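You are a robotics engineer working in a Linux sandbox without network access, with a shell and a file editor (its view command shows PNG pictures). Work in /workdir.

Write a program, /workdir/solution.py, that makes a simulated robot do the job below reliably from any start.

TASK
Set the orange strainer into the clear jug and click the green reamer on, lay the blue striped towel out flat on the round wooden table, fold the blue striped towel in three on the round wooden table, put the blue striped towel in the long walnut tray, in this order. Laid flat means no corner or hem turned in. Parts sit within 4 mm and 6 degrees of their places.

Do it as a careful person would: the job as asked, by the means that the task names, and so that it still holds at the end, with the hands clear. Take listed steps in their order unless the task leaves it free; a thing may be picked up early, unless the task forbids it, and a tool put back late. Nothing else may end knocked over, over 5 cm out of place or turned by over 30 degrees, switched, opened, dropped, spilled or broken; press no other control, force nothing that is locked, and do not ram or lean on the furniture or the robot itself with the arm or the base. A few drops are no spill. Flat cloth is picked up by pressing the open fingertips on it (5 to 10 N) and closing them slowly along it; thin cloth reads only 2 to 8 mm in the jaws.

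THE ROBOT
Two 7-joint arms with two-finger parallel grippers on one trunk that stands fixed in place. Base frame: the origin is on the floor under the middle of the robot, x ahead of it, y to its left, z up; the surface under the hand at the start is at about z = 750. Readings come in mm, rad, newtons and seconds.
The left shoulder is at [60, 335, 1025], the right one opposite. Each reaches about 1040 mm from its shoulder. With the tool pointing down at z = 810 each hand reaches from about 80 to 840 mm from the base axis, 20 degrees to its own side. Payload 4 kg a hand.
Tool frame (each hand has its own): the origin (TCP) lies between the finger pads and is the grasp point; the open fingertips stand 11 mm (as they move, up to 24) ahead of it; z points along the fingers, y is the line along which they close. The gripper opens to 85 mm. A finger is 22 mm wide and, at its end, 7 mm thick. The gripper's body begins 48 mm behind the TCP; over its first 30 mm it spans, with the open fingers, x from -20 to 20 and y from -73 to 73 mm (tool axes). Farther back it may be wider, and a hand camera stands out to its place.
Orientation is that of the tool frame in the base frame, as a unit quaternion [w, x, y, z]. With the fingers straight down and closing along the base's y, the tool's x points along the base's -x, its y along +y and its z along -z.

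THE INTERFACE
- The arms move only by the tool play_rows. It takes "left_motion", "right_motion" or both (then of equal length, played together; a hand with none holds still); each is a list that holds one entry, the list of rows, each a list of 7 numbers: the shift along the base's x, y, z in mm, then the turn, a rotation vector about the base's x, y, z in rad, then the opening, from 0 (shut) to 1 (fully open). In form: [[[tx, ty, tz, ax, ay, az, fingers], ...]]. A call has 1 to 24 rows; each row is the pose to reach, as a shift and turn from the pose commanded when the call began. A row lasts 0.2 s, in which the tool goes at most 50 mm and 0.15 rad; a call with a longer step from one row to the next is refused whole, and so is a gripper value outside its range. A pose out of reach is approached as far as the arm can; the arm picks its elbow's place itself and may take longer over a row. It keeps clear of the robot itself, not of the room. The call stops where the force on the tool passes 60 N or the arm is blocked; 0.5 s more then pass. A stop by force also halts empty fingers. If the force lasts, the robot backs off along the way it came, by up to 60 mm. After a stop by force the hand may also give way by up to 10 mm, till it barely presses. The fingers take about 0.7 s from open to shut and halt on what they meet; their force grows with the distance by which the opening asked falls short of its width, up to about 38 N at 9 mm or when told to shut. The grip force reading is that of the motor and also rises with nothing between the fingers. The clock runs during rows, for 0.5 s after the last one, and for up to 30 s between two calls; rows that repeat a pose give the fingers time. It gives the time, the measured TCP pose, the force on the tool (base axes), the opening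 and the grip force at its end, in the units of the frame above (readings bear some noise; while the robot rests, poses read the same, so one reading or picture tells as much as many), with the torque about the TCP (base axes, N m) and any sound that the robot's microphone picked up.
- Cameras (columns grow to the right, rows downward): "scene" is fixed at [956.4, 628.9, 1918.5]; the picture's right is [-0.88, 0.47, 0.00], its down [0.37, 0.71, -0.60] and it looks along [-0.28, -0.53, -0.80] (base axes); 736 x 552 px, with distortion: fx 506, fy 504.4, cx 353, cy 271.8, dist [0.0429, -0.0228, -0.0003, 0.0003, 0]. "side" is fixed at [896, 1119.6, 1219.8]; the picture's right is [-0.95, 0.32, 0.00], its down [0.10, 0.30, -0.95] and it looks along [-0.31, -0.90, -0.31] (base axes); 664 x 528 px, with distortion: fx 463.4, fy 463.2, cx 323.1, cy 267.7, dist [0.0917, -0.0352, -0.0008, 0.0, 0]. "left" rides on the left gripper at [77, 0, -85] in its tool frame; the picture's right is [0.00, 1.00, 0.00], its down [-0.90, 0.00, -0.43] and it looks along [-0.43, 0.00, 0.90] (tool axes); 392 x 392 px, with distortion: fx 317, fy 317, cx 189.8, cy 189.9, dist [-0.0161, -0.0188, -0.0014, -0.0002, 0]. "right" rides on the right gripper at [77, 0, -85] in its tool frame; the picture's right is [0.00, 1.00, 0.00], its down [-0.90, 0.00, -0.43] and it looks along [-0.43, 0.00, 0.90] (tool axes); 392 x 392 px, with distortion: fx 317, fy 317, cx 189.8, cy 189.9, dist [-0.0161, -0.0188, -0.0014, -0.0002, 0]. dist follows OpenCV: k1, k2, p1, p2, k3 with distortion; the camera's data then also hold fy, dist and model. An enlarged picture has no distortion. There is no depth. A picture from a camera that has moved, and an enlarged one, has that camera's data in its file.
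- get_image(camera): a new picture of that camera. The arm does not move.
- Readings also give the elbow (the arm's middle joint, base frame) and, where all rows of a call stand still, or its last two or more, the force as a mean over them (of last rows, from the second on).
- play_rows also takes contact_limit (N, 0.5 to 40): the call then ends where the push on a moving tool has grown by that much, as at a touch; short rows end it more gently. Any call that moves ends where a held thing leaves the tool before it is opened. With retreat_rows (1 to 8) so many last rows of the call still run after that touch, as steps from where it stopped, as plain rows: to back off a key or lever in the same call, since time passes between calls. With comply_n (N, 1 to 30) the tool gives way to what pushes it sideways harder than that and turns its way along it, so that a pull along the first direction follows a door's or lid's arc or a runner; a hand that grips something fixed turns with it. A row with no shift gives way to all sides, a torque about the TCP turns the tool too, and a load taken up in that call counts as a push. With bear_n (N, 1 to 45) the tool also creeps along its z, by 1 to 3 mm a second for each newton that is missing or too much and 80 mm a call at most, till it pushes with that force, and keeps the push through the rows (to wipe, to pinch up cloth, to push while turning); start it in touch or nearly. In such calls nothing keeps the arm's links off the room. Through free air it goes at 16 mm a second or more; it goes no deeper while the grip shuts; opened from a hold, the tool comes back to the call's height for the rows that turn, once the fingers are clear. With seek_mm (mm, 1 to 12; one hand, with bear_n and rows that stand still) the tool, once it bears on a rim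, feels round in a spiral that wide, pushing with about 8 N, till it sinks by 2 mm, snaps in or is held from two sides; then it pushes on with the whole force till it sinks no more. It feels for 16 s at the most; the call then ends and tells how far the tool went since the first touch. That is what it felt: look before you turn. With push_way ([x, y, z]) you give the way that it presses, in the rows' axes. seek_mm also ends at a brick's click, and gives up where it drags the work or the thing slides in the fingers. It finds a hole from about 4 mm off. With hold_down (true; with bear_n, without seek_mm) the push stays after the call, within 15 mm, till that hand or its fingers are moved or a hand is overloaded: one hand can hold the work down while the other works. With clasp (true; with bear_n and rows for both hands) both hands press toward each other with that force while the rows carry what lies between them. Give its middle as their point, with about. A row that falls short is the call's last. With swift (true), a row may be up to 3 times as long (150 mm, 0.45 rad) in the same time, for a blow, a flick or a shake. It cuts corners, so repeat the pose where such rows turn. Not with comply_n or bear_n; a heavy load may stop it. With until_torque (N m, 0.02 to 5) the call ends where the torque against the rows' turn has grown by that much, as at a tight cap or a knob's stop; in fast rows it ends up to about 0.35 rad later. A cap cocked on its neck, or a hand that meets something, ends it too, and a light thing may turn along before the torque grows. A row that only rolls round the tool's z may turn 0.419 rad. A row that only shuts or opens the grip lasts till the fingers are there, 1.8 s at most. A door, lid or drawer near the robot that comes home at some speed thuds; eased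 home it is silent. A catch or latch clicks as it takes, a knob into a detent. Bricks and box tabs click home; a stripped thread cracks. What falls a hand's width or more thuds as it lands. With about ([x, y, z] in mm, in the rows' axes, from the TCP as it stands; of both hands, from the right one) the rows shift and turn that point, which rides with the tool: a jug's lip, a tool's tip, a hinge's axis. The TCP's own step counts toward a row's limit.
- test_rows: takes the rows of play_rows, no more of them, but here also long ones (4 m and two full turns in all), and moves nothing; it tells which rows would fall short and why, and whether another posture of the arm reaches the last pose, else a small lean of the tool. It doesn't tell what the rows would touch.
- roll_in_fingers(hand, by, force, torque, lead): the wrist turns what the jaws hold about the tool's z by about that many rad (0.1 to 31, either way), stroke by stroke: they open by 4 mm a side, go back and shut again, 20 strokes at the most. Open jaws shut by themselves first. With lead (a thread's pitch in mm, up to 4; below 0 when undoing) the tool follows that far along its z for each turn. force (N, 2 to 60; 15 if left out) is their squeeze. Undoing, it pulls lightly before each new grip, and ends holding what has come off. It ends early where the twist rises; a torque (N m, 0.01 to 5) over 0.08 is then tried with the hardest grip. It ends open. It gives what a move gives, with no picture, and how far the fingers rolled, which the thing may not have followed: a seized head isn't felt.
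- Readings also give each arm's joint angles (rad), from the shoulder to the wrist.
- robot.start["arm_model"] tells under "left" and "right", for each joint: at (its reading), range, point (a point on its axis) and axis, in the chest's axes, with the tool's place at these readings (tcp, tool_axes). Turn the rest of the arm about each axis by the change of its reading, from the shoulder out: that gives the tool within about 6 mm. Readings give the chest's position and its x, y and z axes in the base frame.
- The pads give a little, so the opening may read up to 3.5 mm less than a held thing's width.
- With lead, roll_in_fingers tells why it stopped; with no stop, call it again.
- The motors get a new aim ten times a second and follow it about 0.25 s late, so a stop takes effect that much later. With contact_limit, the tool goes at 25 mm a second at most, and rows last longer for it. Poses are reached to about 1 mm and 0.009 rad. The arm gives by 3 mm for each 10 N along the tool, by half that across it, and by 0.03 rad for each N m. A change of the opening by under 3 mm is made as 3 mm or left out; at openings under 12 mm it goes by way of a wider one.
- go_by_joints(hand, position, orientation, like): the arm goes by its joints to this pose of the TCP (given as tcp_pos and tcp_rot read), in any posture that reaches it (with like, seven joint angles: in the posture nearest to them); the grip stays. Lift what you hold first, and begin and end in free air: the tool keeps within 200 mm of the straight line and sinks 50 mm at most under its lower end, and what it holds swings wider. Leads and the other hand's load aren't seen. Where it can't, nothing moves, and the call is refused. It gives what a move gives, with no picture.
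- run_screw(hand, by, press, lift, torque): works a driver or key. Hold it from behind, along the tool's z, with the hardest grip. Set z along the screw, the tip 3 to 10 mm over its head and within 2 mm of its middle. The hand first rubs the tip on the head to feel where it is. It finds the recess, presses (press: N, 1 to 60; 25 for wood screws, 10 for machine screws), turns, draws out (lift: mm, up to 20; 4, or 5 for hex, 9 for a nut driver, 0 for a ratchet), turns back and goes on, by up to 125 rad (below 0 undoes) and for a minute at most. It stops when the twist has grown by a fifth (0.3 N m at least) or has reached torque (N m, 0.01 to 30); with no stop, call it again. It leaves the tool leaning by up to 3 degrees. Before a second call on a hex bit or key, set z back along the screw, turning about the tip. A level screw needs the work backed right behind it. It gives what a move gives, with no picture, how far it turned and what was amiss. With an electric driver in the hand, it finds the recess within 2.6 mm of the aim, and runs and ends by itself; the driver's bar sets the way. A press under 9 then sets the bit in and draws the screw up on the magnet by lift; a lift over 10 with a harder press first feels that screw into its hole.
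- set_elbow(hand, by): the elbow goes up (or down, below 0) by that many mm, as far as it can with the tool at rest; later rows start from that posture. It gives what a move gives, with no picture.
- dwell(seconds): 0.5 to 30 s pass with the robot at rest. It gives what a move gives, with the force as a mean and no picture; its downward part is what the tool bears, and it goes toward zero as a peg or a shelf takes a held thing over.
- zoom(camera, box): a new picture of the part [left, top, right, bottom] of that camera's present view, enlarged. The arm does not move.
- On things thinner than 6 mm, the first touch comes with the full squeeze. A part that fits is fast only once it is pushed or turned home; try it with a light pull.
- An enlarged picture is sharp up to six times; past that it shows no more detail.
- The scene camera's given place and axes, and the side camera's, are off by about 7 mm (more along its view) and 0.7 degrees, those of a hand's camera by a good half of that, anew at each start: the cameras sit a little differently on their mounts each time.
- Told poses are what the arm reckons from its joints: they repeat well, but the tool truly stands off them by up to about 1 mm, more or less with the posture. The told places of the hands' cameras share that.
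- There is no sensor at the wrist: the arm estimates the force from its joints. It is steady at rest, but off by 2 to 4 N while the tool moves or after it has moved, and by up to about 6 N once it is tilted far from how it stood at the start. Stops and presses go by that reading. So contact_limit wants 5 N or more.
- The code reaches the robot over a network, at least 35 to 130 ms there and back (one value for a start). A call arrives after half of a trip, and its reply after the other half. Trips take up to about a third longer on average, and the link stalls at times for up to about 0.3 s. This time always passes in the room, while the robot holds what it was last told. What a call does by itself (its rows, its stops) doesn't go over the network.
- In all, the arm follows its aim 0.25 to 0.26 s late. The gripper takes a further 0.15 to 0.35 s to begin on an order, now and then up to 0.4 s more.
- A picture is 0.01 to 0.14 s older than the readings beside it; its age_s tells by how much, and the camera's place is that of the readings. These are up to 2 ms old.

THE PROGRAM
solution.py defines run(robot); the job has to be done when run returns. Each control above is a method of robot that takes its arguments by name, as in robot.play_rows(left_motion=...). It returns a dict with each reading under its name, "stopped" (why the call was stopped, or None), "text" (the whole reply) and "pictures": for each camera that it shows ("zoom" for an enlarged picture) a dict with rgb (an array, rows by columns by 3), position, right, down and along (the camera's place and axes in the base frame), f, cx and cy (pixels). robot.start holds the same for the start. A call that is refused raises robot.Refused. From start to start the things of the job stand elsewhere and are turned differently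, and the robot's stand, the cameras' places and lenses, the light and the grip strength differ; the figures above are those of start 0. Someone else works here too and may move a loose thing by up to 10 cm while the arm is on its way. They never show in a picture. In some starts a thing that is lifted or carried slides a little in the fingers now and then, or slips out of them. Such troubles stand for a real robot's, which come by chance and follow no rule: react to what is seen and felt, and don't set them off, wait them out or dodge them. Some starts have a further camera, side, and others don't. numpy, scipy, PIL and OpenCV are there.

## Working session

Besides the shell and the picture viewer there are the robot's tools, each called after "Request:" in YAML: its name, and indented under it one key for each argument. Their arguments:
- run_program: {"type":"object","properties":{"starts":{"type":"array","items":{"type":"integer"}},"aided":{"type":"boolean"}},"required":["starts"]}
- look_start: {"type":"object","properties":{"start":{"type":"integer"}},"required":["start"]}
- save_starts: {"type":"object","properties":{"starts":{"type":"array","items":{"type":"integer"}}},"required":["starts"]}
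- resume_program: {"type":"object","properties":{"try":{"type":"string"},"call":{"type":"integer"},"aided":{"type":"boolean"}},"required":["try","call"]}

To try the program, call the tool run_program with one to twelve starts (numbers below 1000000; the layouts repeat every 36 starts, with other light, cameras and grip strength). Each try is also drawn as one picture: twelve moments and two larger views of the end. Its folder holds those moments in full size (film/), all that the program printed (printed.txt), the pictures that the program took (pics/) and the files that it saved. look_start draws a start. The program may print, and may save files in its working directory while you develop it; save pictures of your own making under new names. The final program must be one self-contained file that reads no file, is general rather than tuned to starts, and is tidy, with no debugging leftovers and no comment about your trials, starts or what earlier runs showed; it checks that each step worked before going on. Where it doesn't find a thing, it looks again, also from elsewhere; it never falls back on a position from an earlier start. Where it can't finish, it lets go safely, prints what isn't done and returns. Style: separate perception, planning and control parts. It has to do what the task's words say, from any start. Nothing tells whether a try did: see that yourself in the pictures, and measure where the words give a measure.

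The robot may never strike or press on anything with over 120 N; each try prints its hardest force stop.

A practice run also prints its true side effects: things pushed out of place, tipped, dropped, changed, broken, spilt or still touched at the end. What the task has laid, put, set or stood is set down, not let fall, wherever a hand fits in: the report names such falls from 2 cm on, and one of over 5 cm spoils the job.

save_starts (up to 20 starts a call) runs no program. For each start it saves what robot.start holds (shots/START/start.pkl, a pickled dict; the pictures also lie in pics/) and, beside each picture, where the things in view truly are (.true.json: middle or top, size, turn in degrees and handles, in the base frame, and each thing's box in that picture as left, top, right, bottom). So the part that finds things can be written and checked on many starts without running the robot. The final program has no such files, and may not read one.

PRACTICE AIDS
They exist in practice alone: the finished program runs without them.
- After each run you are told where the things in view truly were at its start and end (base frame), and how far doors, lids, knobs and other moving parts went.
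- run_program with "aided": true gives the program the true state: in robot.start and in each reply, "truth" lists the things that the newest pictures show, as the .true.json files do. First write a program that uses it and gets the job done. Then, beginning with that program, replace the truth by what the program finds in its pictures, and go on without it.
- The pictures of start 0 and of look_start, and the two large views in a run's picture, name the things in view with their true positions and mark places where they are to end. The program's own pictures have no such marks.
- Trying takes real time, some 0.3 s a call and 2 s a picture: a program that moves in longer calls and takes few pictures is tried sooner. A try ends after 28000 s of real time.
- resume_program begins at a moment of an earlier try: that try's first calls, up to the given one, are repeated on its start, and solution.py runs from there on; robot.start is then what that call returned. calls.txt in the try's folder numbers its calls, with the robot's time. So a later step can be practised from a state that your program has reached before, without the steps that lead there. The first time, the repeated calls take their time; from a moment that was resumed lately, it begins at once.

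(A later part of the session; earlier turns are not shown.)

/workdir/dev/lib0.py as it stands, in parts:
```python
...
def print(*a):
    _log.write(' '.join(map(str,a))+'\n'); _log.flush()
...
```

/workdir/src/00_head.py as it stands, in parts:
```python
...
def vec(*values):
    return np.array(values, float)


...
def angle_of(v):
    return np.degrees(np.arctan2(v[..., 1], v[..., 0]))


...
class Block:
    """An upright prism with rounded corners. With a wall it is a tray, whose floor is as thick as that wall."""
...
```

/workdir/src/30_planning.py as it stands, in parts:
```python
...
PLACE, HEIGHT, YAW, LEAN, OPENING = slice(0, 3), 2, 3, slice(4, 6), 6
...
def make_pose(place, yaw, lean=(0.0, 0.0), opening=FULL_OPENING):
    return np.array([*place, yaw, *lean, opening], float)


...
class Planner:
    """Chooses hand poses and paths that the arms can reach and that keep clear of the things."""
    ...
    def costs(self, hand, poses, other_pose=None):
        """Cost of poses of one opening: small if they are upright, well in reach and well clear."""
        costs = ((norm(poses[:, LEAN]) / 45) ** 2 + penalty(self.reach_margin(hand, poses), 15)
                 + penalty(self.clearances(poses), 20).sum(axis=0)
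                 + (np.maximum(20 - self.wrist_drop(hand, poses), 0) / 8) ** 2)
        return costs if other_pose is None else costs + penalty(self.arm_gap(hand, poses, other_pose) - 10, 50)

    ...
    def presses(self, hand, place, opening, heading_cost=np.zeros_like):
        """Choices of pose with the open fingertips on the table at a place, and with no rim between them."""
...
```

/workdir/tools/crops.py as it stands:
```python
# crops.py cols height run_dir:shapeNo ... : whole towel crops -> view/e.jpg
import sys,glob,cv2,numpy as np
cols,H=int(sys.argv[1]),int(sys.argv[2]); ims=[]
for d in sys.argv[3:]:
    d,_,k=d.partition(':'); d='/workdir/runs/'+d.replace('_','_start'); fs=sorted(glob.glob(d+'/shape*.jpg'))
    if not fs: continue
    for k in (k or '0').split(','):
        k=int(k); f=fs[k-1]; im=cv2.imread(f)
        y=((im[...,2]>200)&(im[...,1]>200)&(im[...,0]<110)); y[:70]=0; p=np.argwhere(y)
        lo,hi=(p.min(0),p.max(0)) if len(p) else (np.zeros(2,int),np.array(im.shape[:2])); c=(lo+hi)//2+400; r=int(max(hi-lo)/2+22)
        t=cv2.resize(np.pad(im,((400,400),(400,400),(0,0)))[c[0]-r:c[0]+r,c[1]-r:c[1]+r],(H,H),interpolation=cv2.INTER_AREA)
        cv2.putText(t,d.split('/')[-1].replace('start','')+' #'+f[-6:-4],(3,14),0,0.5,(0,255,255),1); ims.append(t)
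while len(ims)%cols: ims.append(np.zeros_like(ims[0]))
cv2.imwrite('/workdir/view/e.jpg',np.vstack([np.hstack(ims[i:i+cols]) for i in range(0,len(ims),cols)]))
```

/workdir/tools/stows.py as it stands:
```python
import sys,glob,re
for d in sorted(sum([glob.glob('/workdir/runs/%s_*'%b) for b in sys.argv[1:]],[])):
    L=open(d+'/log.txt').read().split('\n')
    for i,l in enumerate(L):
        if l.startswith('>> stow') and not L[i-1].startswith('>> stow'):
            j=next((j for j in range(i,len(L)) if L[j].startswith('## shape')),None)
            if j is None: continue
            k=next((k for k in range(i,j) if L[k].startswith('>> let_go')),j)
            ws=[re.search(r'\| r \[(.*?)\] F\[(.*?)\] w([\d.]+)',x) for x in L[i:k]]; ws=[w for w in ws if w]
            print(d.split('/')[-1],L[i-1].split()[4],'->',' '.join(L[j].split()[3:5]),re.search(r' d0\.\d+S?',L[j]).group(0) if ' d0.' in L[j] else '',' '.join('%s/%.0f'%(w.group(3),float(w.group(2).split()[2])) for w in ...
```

Request:
run_program:
  starts: [0,1,2,3,4,7,12,13,16,24,29,35]
  aided: true

```text
start 0: the program ran to its end; ended at 374 s after 158 calls; force stops 0; side effects: none; picture: runs/078_start0/film.png
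truly, at the start (base frame, mm): press jug middle [566.0, -41.0, 784.0], turned -90.0 degrees; press strainer middle [651.0, -41.0, 767.0], turned -90.0 degrees; reamer middle [606.0, 44.0, 776.0], turned -90.0 degrees; blue striped towel middle [536.0, -268.0, 770.0], its own corners [[426.0, -225.0, 756.0], [435.0, -333.0, 753.0], [564.0, -295.0, 780.0], [633.0, -205.0, 751.0]], 24% lying open; round wooden table top [783.0, -281.0, 750.0], turned -90.0 degrees; long walnut tray inside top [671.0, -556.0, 755.0], turned -90.0 degrees; press tray middle [606.0, -1.0, 756.0], turned -90.0 degrees
truly, at the end (base frame, mm): press jug middle [566.0, -41.0, 784.0], turned -90.0 degrees; press strainer middle [651.0, -41.0, 767.0], turned -90.0 degrees; reamer middle [606.0, 44.0, 776.0], turned -90.0 degrees; blue striped towel middle [630.0, -279.0, 752.0], its own corners [[405.0, -138.0, 751.0], [416.0, -426.0, 751.0], [840.0, -411.0, 763.0], [815.0, -156.0, 751.0]], 96% lying open; round wooden table top [783.0, -281.0, 750.0], turned -90.0 degrees; long walnut tray inside top [671.0, -556.0, 755.0], turned -90.0 degrees

start 1: the program ran to its end; ended at 302 s after 133 calls; force stops 0; side effects: none; picture: runs/078_start1/film.png
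truly, at the start (base frame, mm): press jug middle [516.0, 59.0, 784.0], turned -90.0 degrees; press strainer middle [601.0, 59.0, 767.0], turned -90.0 degrees; reamer middle [556.0, 144.0, 776.0], turned -90.0 degrees; blue striped towel middle [486.0, -168.0, 770.0], its own corners [[376.0, -125.0, 756.0], [385.0, -233.0, 753.0], [514.0, -195.0, 780.0], [583.0, -105.0, 751.0]], 24% lying open; round wooden table top [733.0, -181.0, 750.0], turned -90.0 degrees; long walnut tray inside top [621.0, -456.0, 755.0], turned -90.0 degrees; press tray middle [556.0, 99.0, 756.0], turned -90.0 degrees; long walnut tray middle [621.0, -456.0, 762.0], turned -90.0 degrees
truly, at the end (base frame, mm): press jug middle [516.0, 59.0, 784.0], turned -90.0 degrees; press strainer middle [601.0, 59.0, 767.0], turned -90.0 degrees; reamer middle [556.0, 144.0, 776.0], turned -90.0 degrees; blue striped towel middle [629.0, -462.0, 759.0], its own corners [[479.0, -535.0, 756.0], [775.0, -508.0, 756.0], [753.0, -405.0, 761.0], [495.0, -390.0, 756.0]], 35% lying open; round wooden table top [733.0, -181.0, 750.0], turned -90.0 degrees; long walnut tray inside top [621.0, -456.0, 755.0], turned -90.0 degrees; press tray middle [556.0, 99.0, 756.0], turned -90.0 degrees
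Trying anew: the jaws did not hold all three layers

start 2: the program ran to its end; ended at 408 s after 164 calls; force stops 0; side effects: none; picture: runs/078_start2/film.png
truly, at the start (base frame, mm): press jug middle [616.0, -41.0, 784.0], turned -90.0 degrees; press strainer middle [701.0, -41.0, 767.0], turned -90.0 degrees; reamer middle [656.0, 44.0, 776.0], turned -90.0 degrees; blue striped towel middle [586.0, -268.0, 770.0], its own corners [[476.0, -225.0, 756.0], [485.0, -333.0, 753.0], [614.0, -295.0, 780.0], [683.0, -205.0, 751.0]], 24% lying open; round wooden table top [833.0, -281.0, 750.0], turned -90.0 degrees; long walnut tray inside top [721.0, -556.0, 755.0], turned -90.0 degrees; press tray middle [656.0, -1.0, 756.0], turned -90.0 degrees
truly, at the end (base frame, mm): press jug middle [616.0, -41.0, 784.0], turned -90.0 degrees; press strainer middle [701.0, -41.0, 767.0], turned -90.0 degrees; reamer middle [656.0, 44.0, 776.0], turned -90.0 degrees; blue striped towel middle [461.0, -301.0, 757.0], its own corners [[427.0, -416.0, 751.0], [424.0, -515.0, 751.0], [609.0, -160.0, 754.0], [462.0, -66.0, 763.0]], 45% lying open; round wooden table top [833.0, -281.0, 750.0], turned -90.0 degrees; long walnut tray inside top [721.0, -556.0, 755.0], turned -90.0 degrees
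Trying anew: what was held has slipped
Trying anew: the other end of the short hem was not found

start 3: the program ran to its end; ended at 260 s after 118 calls; force stops 0; side effects: none; picture: runs/078_start3/film.png
truly, at the start (base frame, mm): press jug middle [616.0, -91.0, 784.0], turned -90.0 degrees; press strainer middle [701.0, -91.0, 767.0], turned -90.0 degrees; reamer middle [656.0, -6.0, 776.0], turned -90.0 degrees; blue striped towel middle [586.0, -318.0, 770.0], its own corners [[476.0, -275.0, 756.0], [485.0, -383.0, 753.0], [614.0, -345.0, 780.0], [683.0, -255.0, 751.0]], 24% lying open; round wooden table top [833.0, -331.0, 750.0], turned -90.0 degrees; long walnut tray inside top [721.0, -606.0, 755.0], turned -90.0 degrees; press tray middle [656.0, -51.0, 756.0], turned -90.0 degrees
truly, at the end (base frame, mm): press jug middle [616.0, -91.0, 784.0], turned -90.0 degrees; press strainer middle [701.0, -91.0, 767.0], turned -90.0 degrees; reamer middle [656.0, -6.0, 776.0], turned -90.0 degrees; blue striped towel middle [729.0, -613.0, 758.0], its own corners [[579.0, -683.0, 756.0], [877.0, -669.0, 756.0], [875.0, -549.0, 763.0], [590.0, -546.0, 759.0]], 36% lying open; round wooden table top [833.0, -331.0, 750.0], turned -90.0 degrees; long walnut tray inside top [721.0, -606.0, 755.0], turned -90.0 degrees
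Trying anew: the jaws did not hold all three layers

start 4: the program ran to its end; ended at 507 s after 199 calls; force stops 0; side effects: none; picture: runs/078_start4/film.png
truly, at the start (base frame, mm): press jug middle [666.0, 9.0, 784.0], turned -90.0 degrees; press strainer middle [751.0, 9.0, 767.0], turned -90.0 degrees; reamer middle [706.0, 94.0, 776.0], turned -90.0 degrees; blue striped towel middle [636.0, -218.0, 770.0], its own corners [[526.0, -175.0, 756.0], [535.0, -283.0, 753.0], [664.0, -245.0, 780.0], [733.0, -155.0, 751.0]], 24% lying open; round wooden table top [883.0, -231.0, 750.0], turned -90.0 degrees; long walnut tray inside top [771.0, -506.0, 755.0], turned -90.0 degrees; press tray middle [706.0, 49.0, 756.0], turned -90.0 degrees
truly, at the end (base frame, mm): press jug middle [666.0, 9.0, 784.0], turned -90.0 degrees; press strainer middle [751.0, 9.0, 767.0], turned -90.0 degrees; reamer middle [706.0, 94.0, 776.0], turned -90.0 degrees; blue striped towel middle [531.0, -260.0, 757.0], its own corners [[477.0, -474.0, 752.0], [711.0, -341.0, 752.0], [504.0, -14.0, 751.0], [633.0, -162.0, 751.0]], 52% lying open; round wooden table top [883.0, -231.0, 750.0], turned -90.0 degrees; long walnut tray inside top [771.0, -506.0, 755.0], turned -90.0 degrees
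Trying anew: the left hand finds no way to [ 660. -297.  755.]
Trying anew: the left hand finds no way to [ 682. -336.  755.]

start 7: the program ran to its end; ended at 372 s after 163 calls; force stops 0; side effects: none; picture: runs/078_start7/film.png
truly, at the start (base frame, mm): press jug middle [566.0, 9.0, 784.0], turned -90.0 degrees; press strainer middle [651.0, 9.0, 767.0], turned -90.0 degrees; reamer middle [606.0, 94.0, 776.0], turned -90.0 degrees; blue striped towel middle [536.0, -218.0, 770.0], its own corners [[426.0, -175.0, 756.0], [435.0, -283.0, 753.0], [564.0, -245.0, 780.0], [633.0, -155.0, 751.0]], 24% lying open; round wooden table top [783.0, -231.0, 750.0], turned -90.0 degrees; long walnut tray inside top [671.0, -506.0, 755.0], turned -90.0 degrees; press tray middle [606.0, 49.0, 756.0], turned -90.0 degrees
truly, at the end (base frame, mm): press jug middle [566.0, 9.0, 784.0], turned -90.0 degrees; press strainer middle [651.0, 9.0, 767.0], turned -90.0 degrees; reamer middle [606.0, 94.0, 776.0], turned -90.0 degrees; blue striped towel middle [683.0, -513.0, 758.0], its own corners [[535.0, -578.0, 759.0], [802.0, -546.0, 756.0], [820.0, -429.0, 756.0], [533.0, -452.0, 759.0]], 34% lying open; round wooden table top [783.0, -231.0, 750.0], turned -90.0 degrees; long walnut tray inside top [671.0, -506.0, 755.0], turned -90.0 degrees
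Trying anew: the jaws did not hold all three layers

start 12: the program ran to its end; ended at 296 s after 127 calls; force stops 0; side effects: none; picture: runs/078_start12/film.png
truly, at the start (base frame, mm): press jug middle [616.0, -141.0, 784.0], turned -90.0 degrees; press strainer middle [701.0, -141.0, 767.0], turned -90.0 degrees; reamer middle [656.0, -56.0, 776.0], turned -90.0 degrees; blue striped towel middle [586.0, -368.0, 770.0], its own corners [[476.0, -325.0, 756.0], [485.0, -433.0, 753.0], [614.0, -395.0, 780.0], [683.0, -305.0, 751.0]], 24% lying open; round wooden table top [833.0, -381.0, 750.0], turned -90.0 degrees; long walnut tray inside top [721.0, -656.0, 755.0], turned -90.0 degrees; press tray middle [656.0, -101.0, 756.0], turned -90.0 degrees
truly, at the end (base frame, mm): press jug middle [616.0, -141.0, 784.0], turned -90.0 degrees; press strainer middle [701.0, -141.0, 767.0], turned -90.0 degrees; reamer middle [656.0, -56.0, 776.0], turned -90.0 degrees; blue striped towel middle [707.0, -649.0, 760.0], its own corners [[574.0, -528.0, 751.0], [694.0, -707.0, 756.0], [873.0, -597.0, 758.0], [586.0, -599.0, 757.0]], 44% lying open; round wooden table top [833.0, -381.0, 750.0], turned -90.0 degrees; long walnut tray inside top [721.0, -656.0, 755.0], turned -90.0 degrees; checked napkin middle [348.0, 536.0, 619.0], its own corners [[449.0, 600.0, 601.0], [445.0, 515.0, 601.0], [367.0, 398.0, 601.0], [273.0, 579.0, 605.0]], 29% lying open
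Trying anew: the jaws did not hold all three layers

start 13: the program ran to its end; ended at 302 s after 135 calls; force stops 0; side effects: none; picture: runs/078_start13/film.png
truly, at the start (base frame, mm): press jug middle [666.0, 9.0, 784.0], turned -90.0 degrees; press strainer middle [751.0, 9.0, 767.0], turned -90.0 degrees; reamer middle [706.0, 94.0, 776.0], turned -90.0 degrees; blue striped towel middle [636.0, -218.0, 770.0], its own corners [[526.0, -175.0, 756.0], [535.0, -283.0, 753.0], [664.0, -245.0, 780.0], [733.0, -155.0, 751.0]], 24% lying open; round wooden table top [883.0, -231.0, 750.0], turned -90.0 degrees; long walnut tray inside top [771.0, -506.0, 755.0], turned -90.0 degrees
truly, at the end (base frame, mm): press jug middle [666.0, 9.0, 784.0], turned -90.0 degrees; press strainer middle [751.0, 9.0, 767.0], turned -90.0 degrees; reamer middle [706.0, 94.0, 776.0], turned -90.0 degrees; blue striped towel middle [775.0, -510.0, 758.0], its own corners [[624.0, -575.0, 756.0], [916.0, -568.0, 756.0], [929.0, -450.0, 756.0], [637.0, -447.0, 765.0]], 36% lying open; round wooden table top [883.0, -231.0, 750.0], turned -90.0 degrees; long walnut tray inside top [771.0, -506.0, 755.0], turned -90.0 degrees
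Trying anew: the jaws did not hold all three layers

start 16: the program ran to its end; ended at 274 s after 119 calls; force stops 0; side effects: none; picture: runs/078_start16/film.png
truly, at the start (base frame, mm): press jug middle [616.0, -141.0, 784.0], turned -90.0 degrees; press strainer middle [701.0, -141.0, 767.0], turned -90.0 degrees; reamer middle [656.0, -56.0, 776.0], turned -90.0 degrees; blue striped towel middle [586.0, -368.0, 770.0], its own corners [[476.0, -325.0, 756.0], [485.0, -433.0, 753.0], [614.0, -395.0, 780.0], [683.0, -305.0, 751.0]], 24% lying open; round wooden table top [833.0, -381.0, 750.0], turned -90.0 degrees; long walnut tray inside top [721.0, -656.0, 755.0], turned -90.0 degrees; press tray middle [656.0, -101.0, 756.0], turned -90.0 degrees
truly, at the end (base frame, mm): press jug middle [616.0, -141.0, 784.0], turned -90.0 degrees; press strainer middle [701.0, -141.0, 767.0], turned -90.0 degrees; reamer middle [656.0, -56.0, 776.0], turned -90.0 degrees; blue striped towel middle [747.0, -661.0, 758.0], its own corners [[601.0, -726.0, 756.0], [895.0, -726.0, 756.0], [894.0, -602.0, 764.0], [616.0, -576.0, 756.0]], 34% lying open; round wooden table top [833.0, -381.0, 750.0], turned -90.0 degrees; long walnut tray inside top [721.0, -656.0, 755.0], turned -90.0 degrees; checked napkin middle [348.0, 536.0, 619.0], its own corners [[449.0, 600.0, 601.0], [445.0, 515.0, 601.0], [367.0, 398.0, 601.0], [273.0, 579.0, 605.0]], 29% lying open
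Trying anew: the jaws did not hold all three layers

start 24: the program ran to its end; ended at 305 s after 133 calls; force stops 0; side effects: none; picture: runs/078_start24/film.png
truly, at the start (base frame, mm): press jug middle [666.0, 59.0, 784.0], turned -90.0 degrees; press strainer middle [751.0, 59.0, 767.0], turned -90.0 degrees; reamer middle [706.0, 144.0, 776.0], turned -90.0 degrees; blue striped towel middle [636.0, -168.0, 770.0], its own corners [[526.0, -125.0, 756.0], [535.0, -233.0, 753.0], [664.0, -195.0, 780.0], [733.0, -105.0, 751.0]], 24% lying open; round wooden table top [883.0, -181.0, 750.0], turned -90.0 degrees; long walnut tray inside top [771.0, -456.0, 755.0], turned -90.0 degrees; press tray middle [706.0, 99.0, 756.0], turned -90.0 degrees
truly, at the end (base frame, mm): press jug middle [666.0, 59.0, 784.0], turned -90.0 degrees; press strainer middle [751.0, 59.0, 767.0], turned -90.0 degrees; reamer middle [706.0, 144.0, 776.0], turned -90.0 degrees; blue striped towel middle [787.0, -463.0, 758.0], its own corners [[641.0, -527.0, 756.0], [914.0, -491.0, 756.0], [931.0, -400.0, 768.0], [640.0, -402.0, 760.0]], 36% lying open; round wooden table top [883.0, -181.0, 750.0], turned -90.0 degrees; long walnut tray inside top [771.0, -456.0, 755.0], turned -90.0 degrees
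Trying anew: the jaws did not hold all three layers

start 29: the program ran to its end; ended at 275 s after 121 calls; force stops 0; side effects: none; picture: runs/078_start29/film.png
truly, at the start (base frame, mm): press jug middle [516.0, 9.0, 784.0], turned -90.0 degrees; press strainer middle [601.0, 9.0, 767.0], turned -90.0 degrees; reamer middle [556.0, 94.0, 776.0], turned -90.0 degrees; blue striped towel middle [486.0, -218.0, 770.0], its own corners [[376.0, -175.0, 756.0], [385.0, -283.0, 753.0], [514.0, -245.0, 780.0], [583.0, -155.0, 751.0]], 24% lying open; round wooden table top [733.0, -231.0, 750.0], turned -90.0 degrees; long walnut tray inside top [621.0, -506.0, 755.0], turned -90.0 degrees; press tray middle [556.0, 49.0, 756.0], turned -90.0 degrees; long walnut tray middle [621.0, -506.0, 762.0], turned -90.0 degrees
truly, at the end (base frame, mm): press jug middle [516.0, 9.0, 784.0], turned -90.0 degrees; press strainer middle [601.0, 9.0, 767.0], turned -90.0 degrees; reamer middle [556.0, 94.0, 776.0], turned -90.0 degrees; blue striped towel middle [629.0, -503.0, 759.0], its own corners [[484.0, -567.0, 756.0], [764.0, -541.0, 756.0], [763.0, -447.0, 769.0], [483.0, -440.0, 760.0]], 35% lying open; round wooden table top [733.0, -231.0, 750.0], turned -90.0 degrees; long walnut tray inside top [621.0, -506.0, 755.0], turned -90.0 degrees
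Trying anew: the jaws did not hold all three layers

start 35: the program ran to its end; ended at 290 s after 126 calls; force stops 0; side effects: none; picture: runs/078_start35/film.png
truly, at the start (base frame, mm): press jug middle [616.0, -141.0, 784.0], turned -90.0 degrees; press strainer middle [701.0, -141.0, 767.0], turned -90.0 degrees; reamer middle [656.0, -56.0, 776.0], turned -90.0 degrees; blue striped towel middle [586.0, -368.0, 770.0], its own corners [[476.0, -325.0, 756.0], [485.0, -433.0, 753.0], [614.0, -395.0, 780.0], [683.0, -305.0, 751.0]], 24% lying open; round wooden table top [833.0, -381.0, 750.0], turned -90.0 degrees; long walnut tray inside top [721.0, -656.0, 755.0], turned -90.0 degrees; press tray middle [656.0, -101.0, 756.0], turned -90.0 degrees
truly, at the end (base frame, mm): press jug middle [616.0, -141.0, 784.0], turned -90.0 degrees; press strainer middle [701.0, -141.0, 767.0], turned -90.0 degrees; reamer middle [656.0, -56.0, 776.0], turned -90.0 degrees; blue striped towel middle [744.0, -658.0, 759.0], its own corners [[594.0, -722.0, 760.0], [889.0, -719.0, 756.0], [897.0, -597.0, 756.0], [616.0, -580.0, 773.0]], 35% lying open; round wooden table top [833.0, -381.0, 750.0], turned -90.0 degrees; long walnut tray inside top [721.0, -656.0, 755.0], turned -90.0 degrees; checked napkin middle [348.0, 536.0, 619.0], its own corners [[449.0, 600.0, 601.0], [445.0, 515.0, 601.0], [367.0, 398.0, 601.0], [273.0, 579.0, 605.0]], 29% lying open
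Trying anew: the jaws did not hold all three layers
```

```bash
cd /workdir && python3 tools/folds.py 078; python3 tools/seq.py 078 x; python3 tools/stows.py 078 | cut -c1-170; python3 tools/crops.py 9 180 078_1:-2,-1,0 078_3:-2,-1,0 078_7:-2,-1,0 078_12:-2,-1,0 078_13:-2,-1,0 078_16:-2,-1,0 078_24:-2,-1,0 078_29:-2,-1,0 078_35:-2,-1,0 078_0:2,3,4,5,6,7,8,9,10 078_2:2,3,4,5,6,7,8,9,10 078_4:2,3,4,5,6,7,8,9,10
```

```text
078_start1 451x299 -> 156x305 near 302 -> -7, far 144 pinch 298 end 16 ['2.3 g38', '2.3 g13']
078_start12 449x297 -> 160x314 near 405 -> -10, far 142 pinch 295 end 11 ['2.8 g3', '2.8 g7']
078_start13 450x299 -> 154x305 near 452 -> -4, far 142 pinch 295 end 12 ['2.7 g8', '2.7 g6']
078_start16 448x301 -> 153x304 near 375 -> -6, far 142 pinch 292 end 11 ['2.4 g10', '2.4 g15']
078_start24 449x299 -> 156x304 near 464 -> -6, far 144 pinch 294 end 11 ['2.4 g29', '2.4 g29']
078_start29 451x298 -> 161x304 near 269 -> -12, far 144 pinch 297 end 17 ['2.4 g27', '2.4 g27']
078_start3 446x299 -> 158x303 near 384 -> -12, far 138 pinch 288 end 4 ['2.8 g3', '2.8 g5']
078_start35 450x298 -> 154x304 near 407 -> -6, far 142 pinch 295 end 12 ['6.1 g15', '2.7 g12']
078_start7 446x299 -> 154x308 near 342 -> -14, far 138 pinch 285 end 2 ['2.7 g6', '2.0 g43']
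078_start0 loosen | IN #3 g20/50 pull #4 g13/48 #5 g13/48 stroke #6 g13/41 #7 g12/50 stroke #8 g13/46 #9 g12/49 | OUT #10 g19/39 pull #11 g19/46 stroke #12 g16/49 #13 g16/45 stroke #14 g15/45 #15 g15/46 | OUT #16 g25/52 STOP DONE 0 373.9
078_start1 loosen | IN #3 g17/56 pull #4 g8/68 FOLD #5 A0.34 156x305 d0.000 STOW <the jaws did not hold all three layers> #6 A0.32 159x291 d0.003 STOW #7 A0.33 157x304 d0.026 STOP DONE 2 302.1
078_start2 loosen | IN #3 g27/41 pull #4 g25/48 stroke #5 g23/40 stroke #6 g23/45 | OUT <what was held has slipped> #7 A0.34 draw #8 A0.22 draw #9 A0.23 draw #10 A0.19 #11 A0.06 <the other end of the short hem was not foun> #12 A0.38 #13 A0.42 STOP DONE 0 408.0
078_start3 loosen | IN #3 g11/74 FOLD #4 A0.34 158x303 d0.000 STOW <the jaws did not hold all three layers> #5 A0.33 161x300 d0.002 STOW #6 A0.33 159x303 d0.002 STOP DONE 2 259.7
078_start4 loosen | IN #3 g25/44 pull #4 g21/66 stroke (noway) stroke (noway) | IN #5 g17/67 pull #6 g17/68 stroke (noway) stroke (noway) draw #7 A0.21 #8 A0.12 <the left hand finds no way to [ 660. -297. > #9 A0.44 #10 A0.47 draw #11 A0.17 draw #12 A0.20 draw #13 A0.19 #14 A0.14 <the left hand finds no way to [ 682. -336. > #15 A0.46 #16 A0.50 STOP DONE 0 507.3
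078_start7 loosen | IN #3 g20/71 pull #4 g15/63 stroke #5 g15/48 stroke #6 g16/52 | IN #7 g13/58 FOLD #8 A0.33 154x308 d0.006 STOW <the jaws did not hold all three layers> #9 A0.32 156x303 d0.004 STOW #10 A0.33 157x304 d0.002 STOP DONE 2 371.7
078_start12 loosen | IN #3 g14/56 pull #4 g7/71 FOLD #5 A0.35 160x314 d0.020 STOW <the jaws did not hold all three layers> #6 A0.34 163x305 d0.020 STOW #7 A0.42 STOP DONE 2 296.0
078_start13 loosen | IN #3 g13/57 pull #4 g12/55 FOLD #5 A0.34 154x305 d0.003 STOW <the jaws did not hold all three layers> #6 A0.34 161x297 d0.000 #7 A0.33 161x298 d0.001 STOW #8 A0.34 159x308 d0.021 STOP DONE 2 302.0
078_start16 loosen | IN #3 g7/68 FOLD #4 A0.33 153x304 d0.005 STOW <the jaws did not hold all three layers> #5 A0.31 155x298 d0.032 STOW #6 A0.33 157x311 d0.006 STOP DONE 2 274.2
078_start24 loosen | IN #3 g21/50 pull #4 g14/56 FOLD #5 A0.34 156x304 d0.000 STOW <the jaws did not hold all three layers> #6 A0.33 161x295 d0.010 #7 A0.33 160x298 d0.017 STOW #8 A0.35 161x301 d0.000 STOP DONE 2 304.9
078_start29 loosen | IN #3 g14/58 FOLD #4 A0.35 161x304 d0.000 STOW <the jaws did not hold all three layers> #5 A0.33 162x291 d0.007 STOW #6 A0.34 160x298 d0.000 STOP DONE 2 274.7
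078_start35 loosen | IN #3 g14/51 pull #4 g8/69 FOLD #5 A0.32 154x304 d0.008 STOW <the jaws did not hold all three layers> #6 A0.31 153x304 d0.015 STOW #7 A0.33 157x301 d0.001 STOP DONE 2 289.9
078_start1 156x305 -> A0.317 159x291  d0.003 72.0/1 69.7/7 47.3/19 46.3/9 21.6/12 21.3/5 6.0/4 5.2/-2 5.2/6 22.4/3 22.4/8 46.3/2 46.3/5 70.5/4 70.5/4 83.7/-0 83.7/2 83.7/
078_start1 r -> A0.328 157x304  d0.026 70.5/1 70.7/6 71.2/7 47.6/19 46.8/10 21.3/16 20.8/3 7.3/6 6.8/-1 6.8/1 6.5/2 6.5/-0
078_start12 160x314 -> A0.339 163x305  d0.020 70.7/1 72.1/7 47.9/18 46.9/11 24.1/16 20.6/5 4.5/6 4.5/-2 4.5/8 22.4/1 22.8/11 46.5/0 47.2/9 70.3/1 70.3/1 85.0/-1 85.0/1 85
078_start12 r -> A0.424 249x314  d0.000 71.8/2 70.3/8 47.9/19 47.6/12 23.1/17 22.4/6 12.2/4 11.5/-1 11.5/-1 3.8/0 3.8/-0
078_start13 154x305 -> A0.337 161x297  d0.000 71.6/2 69.7/5 69.9/8 47.5/15 47.2/10 21.3/16 20.5/8 10.0/9 9.7/0 9.7/9 22.4/4 22.4/10 46.4/1 46.7/6 70.5/2 70.5/2 83.7/0 83.
078_start13 r -> A0.338 159x308  d0.021 69.1/2 69.7/4 70.5/9 38.3/20 45.9/12 21.9/15 21.6/6 5.9/9 5.7/1 5.7/1 5.1/1 5.1/2
078_start16 153x304 -> A0.313 155x298  d0.032 70.0/-1 71.2/7 47.6/18 46.8/9 20.4/17 19.6/4 4.8/4 4.8/-1 4.8/6 21.6/-0 22.0/9 45.6/0 46.4/8 70.8/-0 70.8/-0 85.2/-1 85.2/-0
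078_start16 r -> A0.333 157x311  d0.006 69.2/-1 70.0/6 46.4/17 46.0/11 19.2/15 18.8/7 4.4/4 4.4/-2 4.4/-1 4.4/-0 4.4/-1
078_start24 156x304 -> A0.329 161x295  d0.010 71.6/-0 70.4/9 48.0/15 47.6/11 22.8/15 22.0/9 8.0/8 6.0/-1 4.4/10 22.4/2 22.8/13 46.4/2 47.2/11 70.4/1 70.4/1 85.2/1 85.2/0 
078_start24 r -> A0.347 161x301  d0.000 69.2/-1 69.6/3 70.0/8 47.6/14 46.8/10 21.6/12 21.2/6 6.4/10 6.4/0 6.4/0 6.0/1 5.2/3
078_start29 161x304 -> A0.325 162x291  d0.007 70.0/0 70.4/4 70.8/6 48.4/21 46.8/10 22.8/16 22.0/3 5.6/6 5.6/0 5.6/9 21.6/1 21.6/7 46.4/2 46.8/4 70.8/0 70.8/0 85.2/1 85.2/
078_start29 r -> A0.337 160x298  d0.000 70.4/1 72.0/10 48.4/23 47.2/10 23.2/17 22.4/3 4.8/5 4.8/0 4.8/0 4.8/1 4.4/2
078_start3 158x303 -> A0.329 161x300  d0.002 70.0/-0 71.2/7 47.6/17 46.8/10 22.4/16 21.6/5 8.4/6 8.0/-2 8.0/7 22.0/0 22.4/11 46.0/-1 47.2/9 70.0/-2 70.0/-2 85.2/-2 85.2/-
078_start3 r -> A0.333 159x303  d0.002 69.2/-1 69.6/3 70.4/6 48.4/13 46.8/9 23.2/14 22.0/5 4.8/6 4.8/-2 4.8/-2 4.8/-1 4.8/-2
078_start35 154x304 -> A0.308 153x304  d0.015 71.2/2 69.5/8 45.1/18 44.7/10 21.2/12 20.8/4 6.1/7 6.1/1 6.1/7 22.1/3 22.1/7 46.0/2 46.0/7 69.9/2 69.9/2 85.3/3 85.3/3 85.3/
078_start35 r -> A0.325 157x301  d0.001 69.9/4 71.2/14 47.7/23 46.8/12 20.8/18 20.4/6 4.0/9 4.0/2 4.0/1 4.0/4 4.0/3
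078_start7 154x308 -> A0.317 156x303  d0.004 70.0/2 70.0/3 70.7/8 47.3/22 46.2/10 21.8/18 20.7/4 4.4/5 4.4/-1 4.4/5 22.4/1 22.4/8 46.2/1 46.2/9 70.4/2 70.4/2 85.3/1 85.3/
078_start7 r -> A0.331 157x304  d0.002 69.4/1 70.4/10 47.9/23 46.9/12 22.1/18 21.1/3 4.8/6 4.8/-0 4.8/1 4.8/-0 4.8/0
```

View /workdir/view/e.jpg

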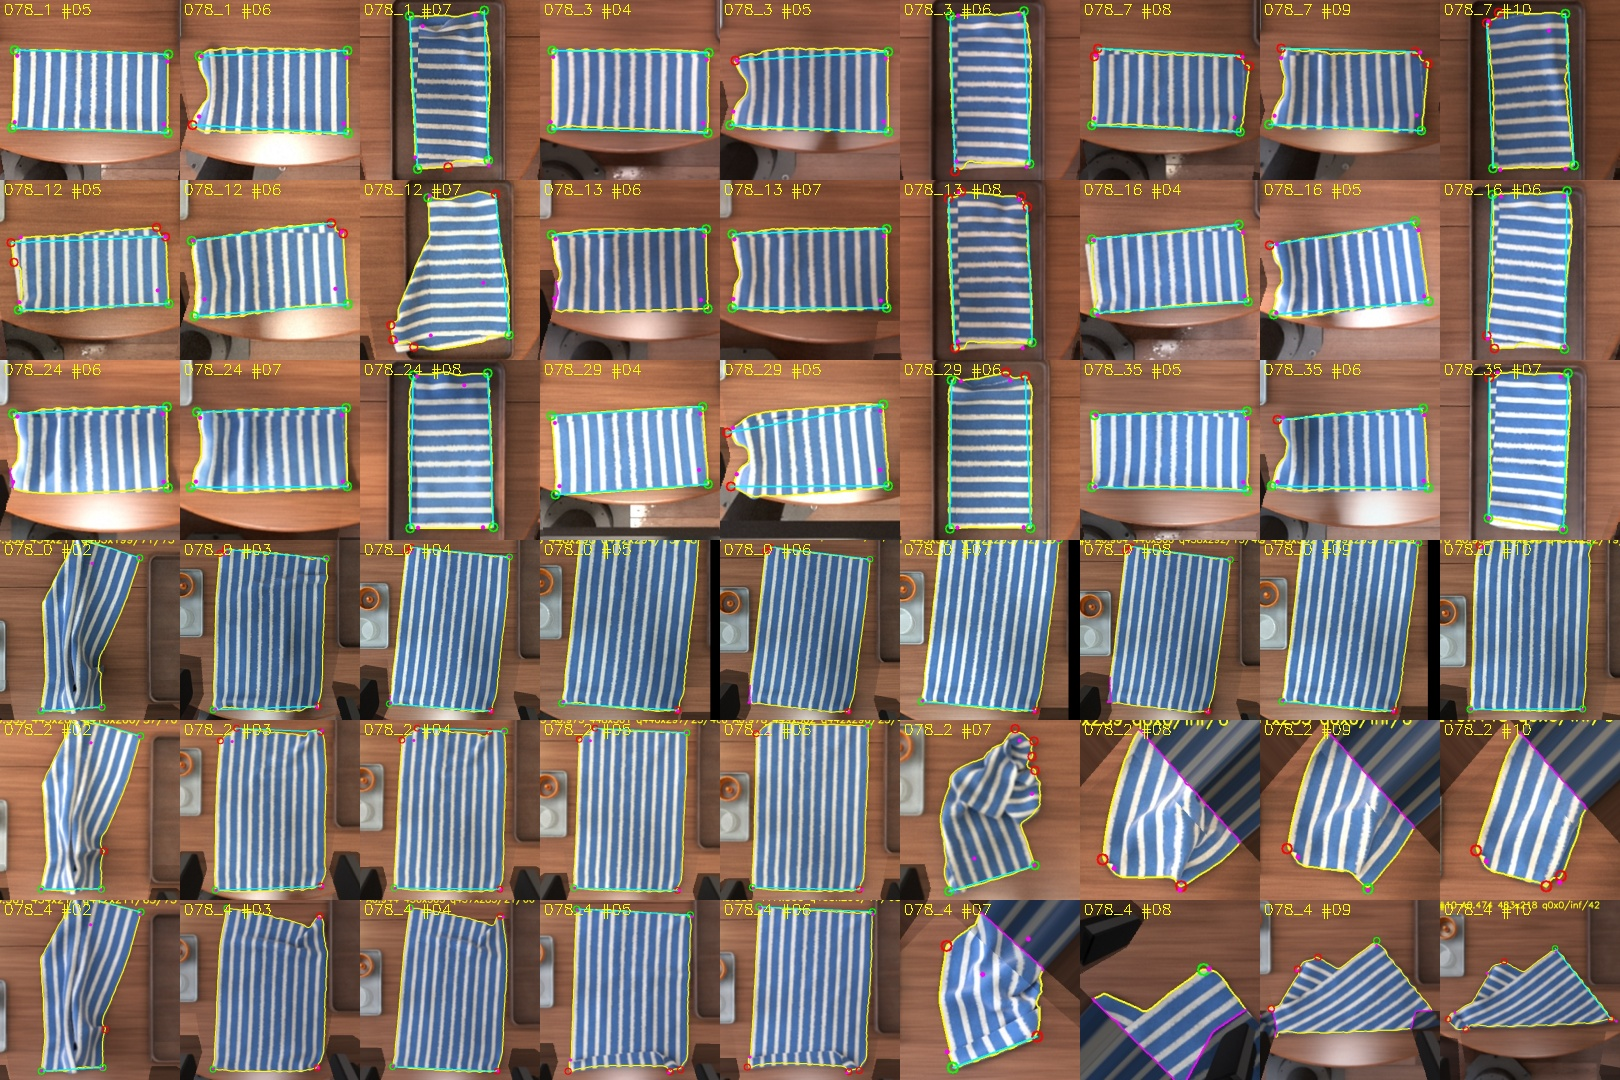

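```bash
cd /workdir && cat tools/corner.py | head -30; python3 tools/crops.py 5 330 078_0:3,4,9,10,16 078_2:3,6 078_4:3,5,6 078_7:3,4,6 077_2:3 077_29:5; grep "## shape" runs/078_start0/log.txt | cut -c1-60,150-330; grep "## shape" runs/078_start4/log.txt | head -6| cut -c1-330
```

```text
# corner.py cols H run:shape,shape:cornerIdx ... : enlarged crops round a true corner
import sys,glob,cv2,re,numpy as np
cols,H=int(sys.argv[1]),int(sys.argv[2]); ims=[]
for a in sys.argv[3:]:
    d,ks,c=a.split(':'); d='/workdir/runs/'+d.replace('_','_start')
    for k in ks.split(','):
        im=cv2.imread(d+'/shape%02d.jpg'%int(k))
        m=((im[...,2]>190)&(im[...,0]>190)&(im[...,1]<90)).astype(np.uint8); n,_,st,ce=cv2.connectedComponentsWithStats(m)
        ce=ce[1:][(st[1:,4]>15)&(st[1:,2]<14)&(st[1:,3]<14)]
        w={'A':(-1,1),'B':(1,1),'C':(1,-1),'D':(-1,-1)}[c]; p=ce[np.argmax(ce@w)].astype(int)-15*np.array(w)+100; r=55
        t=cv2.resize(np.pad(im,((100,100),(100,100),(0,0)))[p[1]-r:p[1]+r,p[0]-r:p[0]+r],(H,H),interpolation=cv2.INTER_CUBIC)
        cv2.putText(t,a.split(':')[0]+' #'+k,(3,H-6),0,0.5,(0,255,255),1); ims.append(t)
while len(ims)%cols: ims.append(np.zeros_like(ims[0]))
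cv2.imwrite('/workdir/view/e.jpg',np.vstack([np.hstack(ims[i:i+cols]) for i in range(0,len(ims),cols)]))
## shape 1 A0.231 242x195 q231x138/54/77 h[137] d0.698 cut 0[501, -209], 1, 0), ([464, -221], 1, 0)] T[[426, -225, 756], [435, -333, 753], [564, -295, 780], [633, -205, 751]] S108,134,113,207 top817 open0.24
## shape 2 A0.530 454x211 q405x199/71/73 h[174, 157] d0.225 1)] T[[470, -178, 751], [475, -332, 753], [855, -428, 751], [841, -309, 751]] S154,391,119,393 top803 open0.55
## shape 3 A0.919 438x299 q420x291/20/50 h[283, 275] d0.001 ), ([316, -116], -1, 1)] T[[318, -123, 751], [323, -398, 751], [725, -424, 752], [736, -150, 751]] S275,402,274,418 top774 open0.94
## shape 4 A0.963 447x297 q441x294/13/48 h[288, 275] d0.000 0), ([357, -90], -1, 1)] T[[360, -95, 751], [336, -378, 751], [771, -428, 751], [784, -153, 751]] S284,437,275,427 top760 open0.99
## shape 5 A0.966 448x298 q442x294/13/48 h[287, 274] d0.000 ), ([355, -91], -1, 1)] T[[360, -95, 751], [336, -378, 751], [771, -428, 751], [784, -153, 751]] S284,437,275,427 top760 open0.99
## shape 6 A0.964 446x299 q439x292/13/41 h[281] d0.000 cut 5[[372, -88, 751], [345, -370, 751], [776, -429, 751], [796, -150, 751]] S283,435,279,428 top760 open0.99
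## shape 7 A0.971 445x301 q442x293/12/50 h[289, 277] d0.000 ), ([370, -84], -1, 1)] T[[372, -88, 751], [345, -370, 751], [776, -429, 751], [796, -150, 751]] S283,435,279,428 top760 open0.99
## shape 8 A0.964 446x300 q438x292/13/46 h[281] d0.000 cut 7[[384, -81, 751], [355, -363, 751], [786, -424, 751], [807, -145, 751]] S283,435,279,427 top760 open0.99
## shape 9 A0.969 445x302 q439x293/12/49 h[288, 282] d0.000 ), ([381, -77], -1, 1)] T[[384, -81, 751], [355, -363, 751], [786, -424, 751], [807, -145, 751]] S283,435,279,427 top760 open0.99
## shape 10 A0.953 443x298 q437x292/19/39 h[289] d0.000 cut [[405, -103, 751], [403, -388, 751], [838, -406, 751], [821, -132, 751]] S285,435,274,417 top767 open0.98
## shape 11 A0.961 447x297 q439x293/19/46 h[289, 273] d0.0000), ([355, -98], -1, 1)] T[[358, -101, 751], [354, -387, 751], [795, -402, 751], [783, -132, 751]] S286,441,270,426 top760 open0.99
## shape 12 A0.969 445x299 q438x295/16/49 h[289, 278] d0.000 0), ([367, -89], -1, 1)] T[[370, -92, 751], [362, -379, 751], [802, -398, 751], [797, -123, 751]] S287,440,275,428 top758 open1.00
## shape 13 A0.972 446x300 q441x295/16/45 h[293, 279] d0.0000), ([366, -88], -1, 1)] T[[370, -92, 751], [362, -379, 751], [802, -398, 751], [797, -123, 751]] S287,440,275,428 top758 open1.00
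## shape 14 A0.960 446x298 q440x292/15/45 h[279] d0.000 cut [[384, -84, 751], [374, -372, 751], [815, -391, 751], [811, -116, 751]] S288,441,275,428 top757 open0.99
## shape 15 A0.966 446x299 q442x294/15/46 h[292, 278] d0.000), ([380, -81], -1, 1)] T[[384, -84, 751], [374, -372, 751], [815, -391, 751], [811, -116, 751]] S288,441,275,428 top757 open0.99
## shape 16 A0.936 442x298 q414x293/25/52 h[294, 253] d0.0000), ([401, -135], -1, 1)] T[[405, -138, 751], [416, -426, 751], [840, -411, 763], [815, -156, 751]] S288,424,256,410 top766 open0.96
## shape 1 A0.238 242x198 q231x140/53/76 h[138, 110] d0.691 cut 0 [([536, -282], 1, 0), ([653, -314], -1, 0), ([762, -257], -1, 0), ([739, -123], 1, 0), ([602, -154], 1, 0), ([563, -168], -1, 0)] T[[526, -175, 756], [535, -283, 753], [664, -245, 780], [733, -155, 751]] S108,134,113,207 top817 open0.24
## shape 2 A0.561 454x217 q412x211/63/73 h[175, 157] d0.193 cut 0 [([578, -281], 1, 1), ([674, -287], -1, 0), ([969, -378], -1, 1), ([1017, -207], 1, 0), ([568, -126], -1, 1)] T[[571, -128, 751], [575, -280, 754], [964, -376, 751], [938, -251, 751]] S152,400,127,387 top802 open0.57
## shape 3 A0.924 446x302 q421x294/25/44 h[] d0.019 cut 0 [([433, -366], 1, 0), ([851, -372], -1, 0), ([872, -117], 1, 1), ([429, -79], -1, 1)] T[[432, -82, 751], [434, -369, 757], [846, -372, 758], [871, -120, 751]] S287,412,253,440 top775 open0.93
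## shape 4 A0.944 450x303 q437x285/21/66 h[300] d0.001 cut 0 [([458, -362], 1, 0), ([893, -371], -1, 0), ([917, -118], 1, 1), ([470, -69], -1, 1)] T[[473, -72, 751], [458, -365, 753], [892, -380, 751], [916, -121, 751]] S293,434,260,445 top771 open0.96
## shape 5 A0.883 418x304 q401x295/17/67 h[293] d0.013 cut 0 [([454, -366], 1, 0), ([854, -391], -1, 1), ([868, -97], 1, 1), ([451, -76], -1, 0), ([450, -338], 1, 0)] T[[480, -82, 764], [447, -335, 756], [849, -395, 751], [866, -100, 751]] S255,406,295,386 top769 open0.90
## shape 6 A0.889 417x305 q405x296/17/68 h[294] d0.011 cut 0 [([493, -359], 1, 0), ([904, -393], -1, 1), ([917, -100], 1, 1), ([501, -69], -1, 0), ([490, -332], 1, 0)] T[[528, -77, 763], [487, -328, 757], [897, -395, 753], [914, -104, 751]] S254,415,291,386 top769 open0.91
```

View /workdir/view/e.jpg

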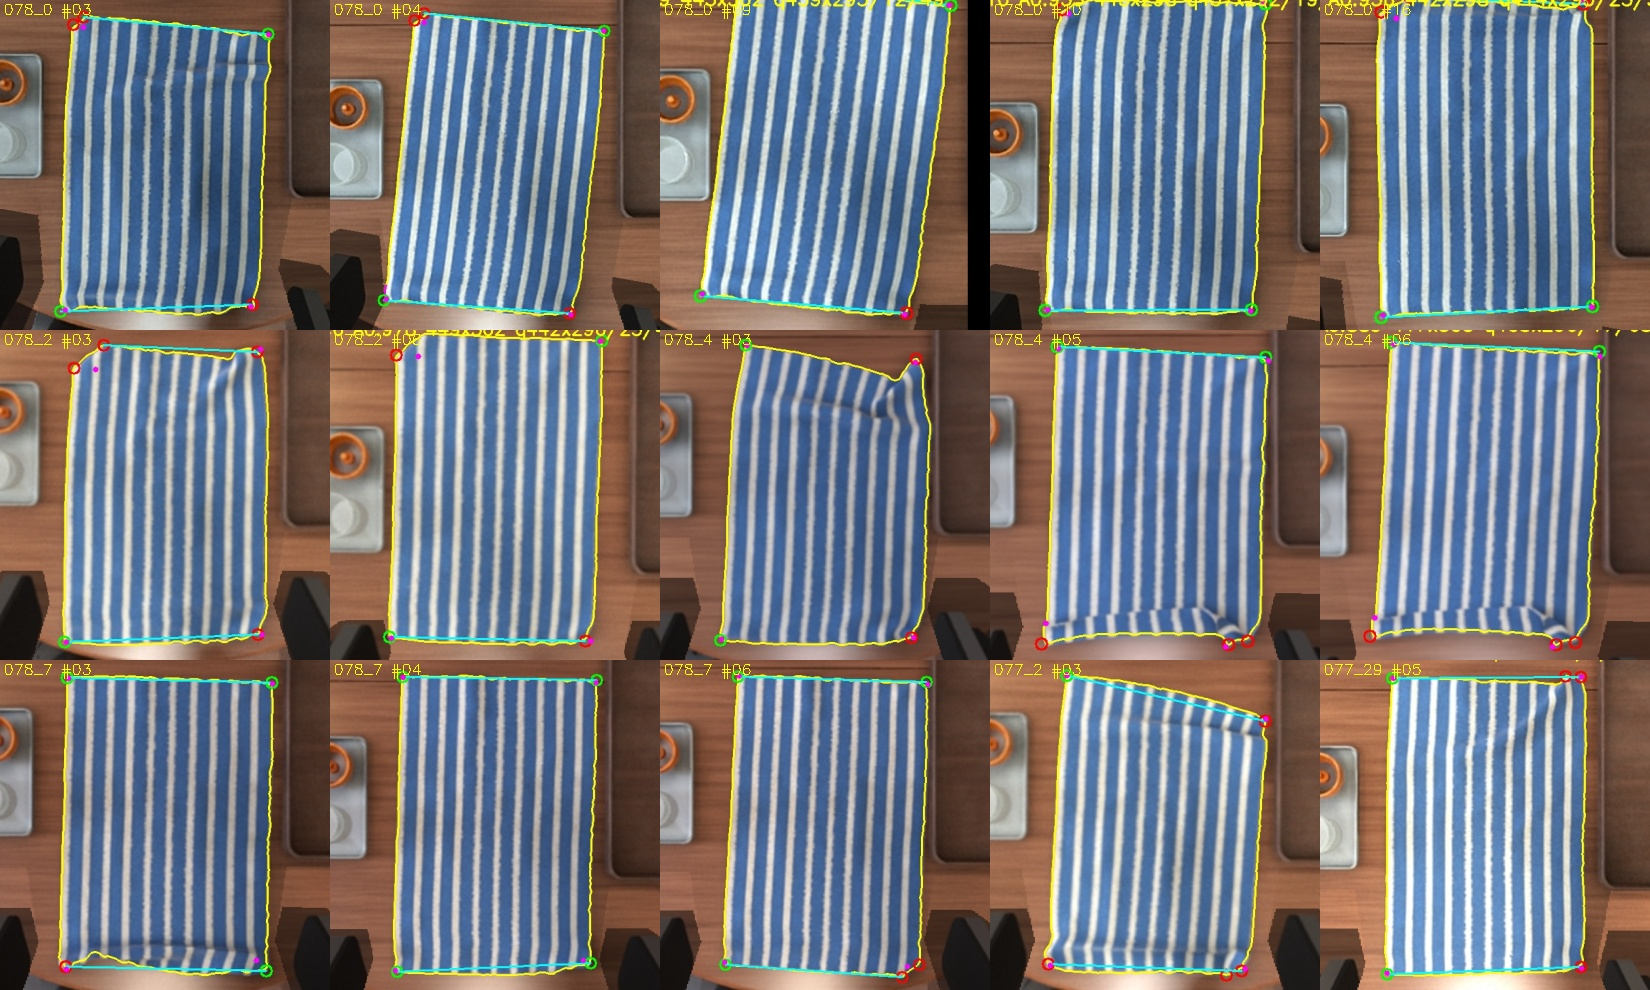

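```bash
cd /workdir && grep -B6 "no way" runs/078_start4/log.txt | cut -c1-260 | head -20; cat > tools/t3.py <<'E'
import sys; sys.path.insert(0,'/workdir/tools')
from off import *
P=Planner({'left':vec(60,335,1025),'right':vec(60,-335,1025)})
for C,pt,held in (((883,-231),(660,-297),(490,-470)),((883,-231),(682,-336),(490,-470)),((833,-331),(642,-421),(440,-570)),((833,-381),(650,-470),(440,-620)),((833,-381),(640,-440),(440,-620))):
    C=vec(*C); P.obstacles={'walnut tray':Block(C+[-112,-275],(370.,220.),0,775,wall=5),'press tray':Block(C+[-177,280],(180.,180.),0,762,wall=4)}
    poses,c=P.presses('left',vec(*pt),46.)
    other=make_pose(vec(*held,775),-20,opening=0)
    a=P.costs('left',poses)+c; b=P.costs('left',poses,other)+c
    print(pt,'hem',angle_of(vec(*pt)-held).round(),'yaws alone',np.unique(poses[a<1000,YAW].round()),'with other',np.unique(poses[b<1000,YAW].round()))
E
python3 tools/t3.py
```

```text
    113  302.3 n5 | l [493.9  -6.4 783.1] F[-1.4 -0.6 -0.8] w61.5 g0 s9 J32,45
    114  303.5 n3 | l [487.4  -3.1 842.3] F[-0.8  0.  -1.6] w61.5 g0 s10 J30,38
>> find_other_end call 114 t304
    115  308.3 n18 | l [ 680.1 -271.1  934.8] F[-2.2  1.5 -2.2] w85.3 g0 s27 J39,66
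    117  310.1 n4 | l [ 667.4 -258.8  927.4] F[-1.   0.8 -0.4] w85.3 g0 s21 J36,58
## shape 8 A0.119 154x181 q0x0/inf/0 h[] d0.073 cut 335 [([686, -298], 1, 1)] T[[511, -10, 770], [625, -104, 751], [500, -479, 763], [688, -306, 762]] S147,395,255,344 top800 open0.48
FAILED the left hand finds no way to [ 660. -297.  755.]
--
    180  471.9 n3 | l [488.8  -1.6 840.6] F[-0.5  0.7 -2.4] w62.9 g0 s30 J11,44
>> find_other_end call 180 t472
    181  473.9 elbow left 34 -> s13 
    182  478.6 n19 | l [ 681.2 -265.   933. ] F[-1.9  0.2  0.1] w85.3 g0 s7 J43,64
    184  480.4 n4 | l [ 667.9 -252.1  925.5] F[-1.2  1.4 -2.5] w85.3 g0 s5 J42,56
## shape 14 A0.145 230x167 q0x0/inf/0 h[] d0.471 cut 435 [([708, -337], 1, 0)] T[[491, -466, 775], [710, -341, 751], [504, -14, 751], [633, -162, 751]] S252,386,196,335 top804 open0.50
FAILED the left hand finds no way to [ 682. -336.  755.]
(660, -297) hem 46.0 yaws alone [-91. -86. -81. -76. -71. -66. -61. -56. -51. -46. -41. -36. -31. -26. -21. -16. -11.  -6.  -1.] with other [-91. -86. -81. -76. -71. -66. -61. -56. -51. -46. -41. -36. -31. -26. -21. -16. -11.  -6.  -1.]
(682, -336) hem 35.0 yaws alone [-82. -77. -72. -67. -62. -57. -52. -47. -42. -37. -32. -27. -22. -17. -12.] with other [-82. -77. -72. -67. -62. -57. -52. -47. -42. -37. -32. -27. -22. -17. -12.]
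(642, -421) hem 36.0 yaws alone [-77. -72. -67. -62. -57. -52. -47. -42. -37. -32. -27.] with other [-77. -72. -67. -62. -57. -52. -47. -42. -37. -32. -27.]
(650, -470) hem 36.0 yaws alone [] with other []
(640, -440) hem 42.0 yaws alone [-73. -68. -63. -58. -53. -48. -43. -38. -33.] with other [-73. -68. -63. -58. -53. -48. -43. -38. -33.]
```

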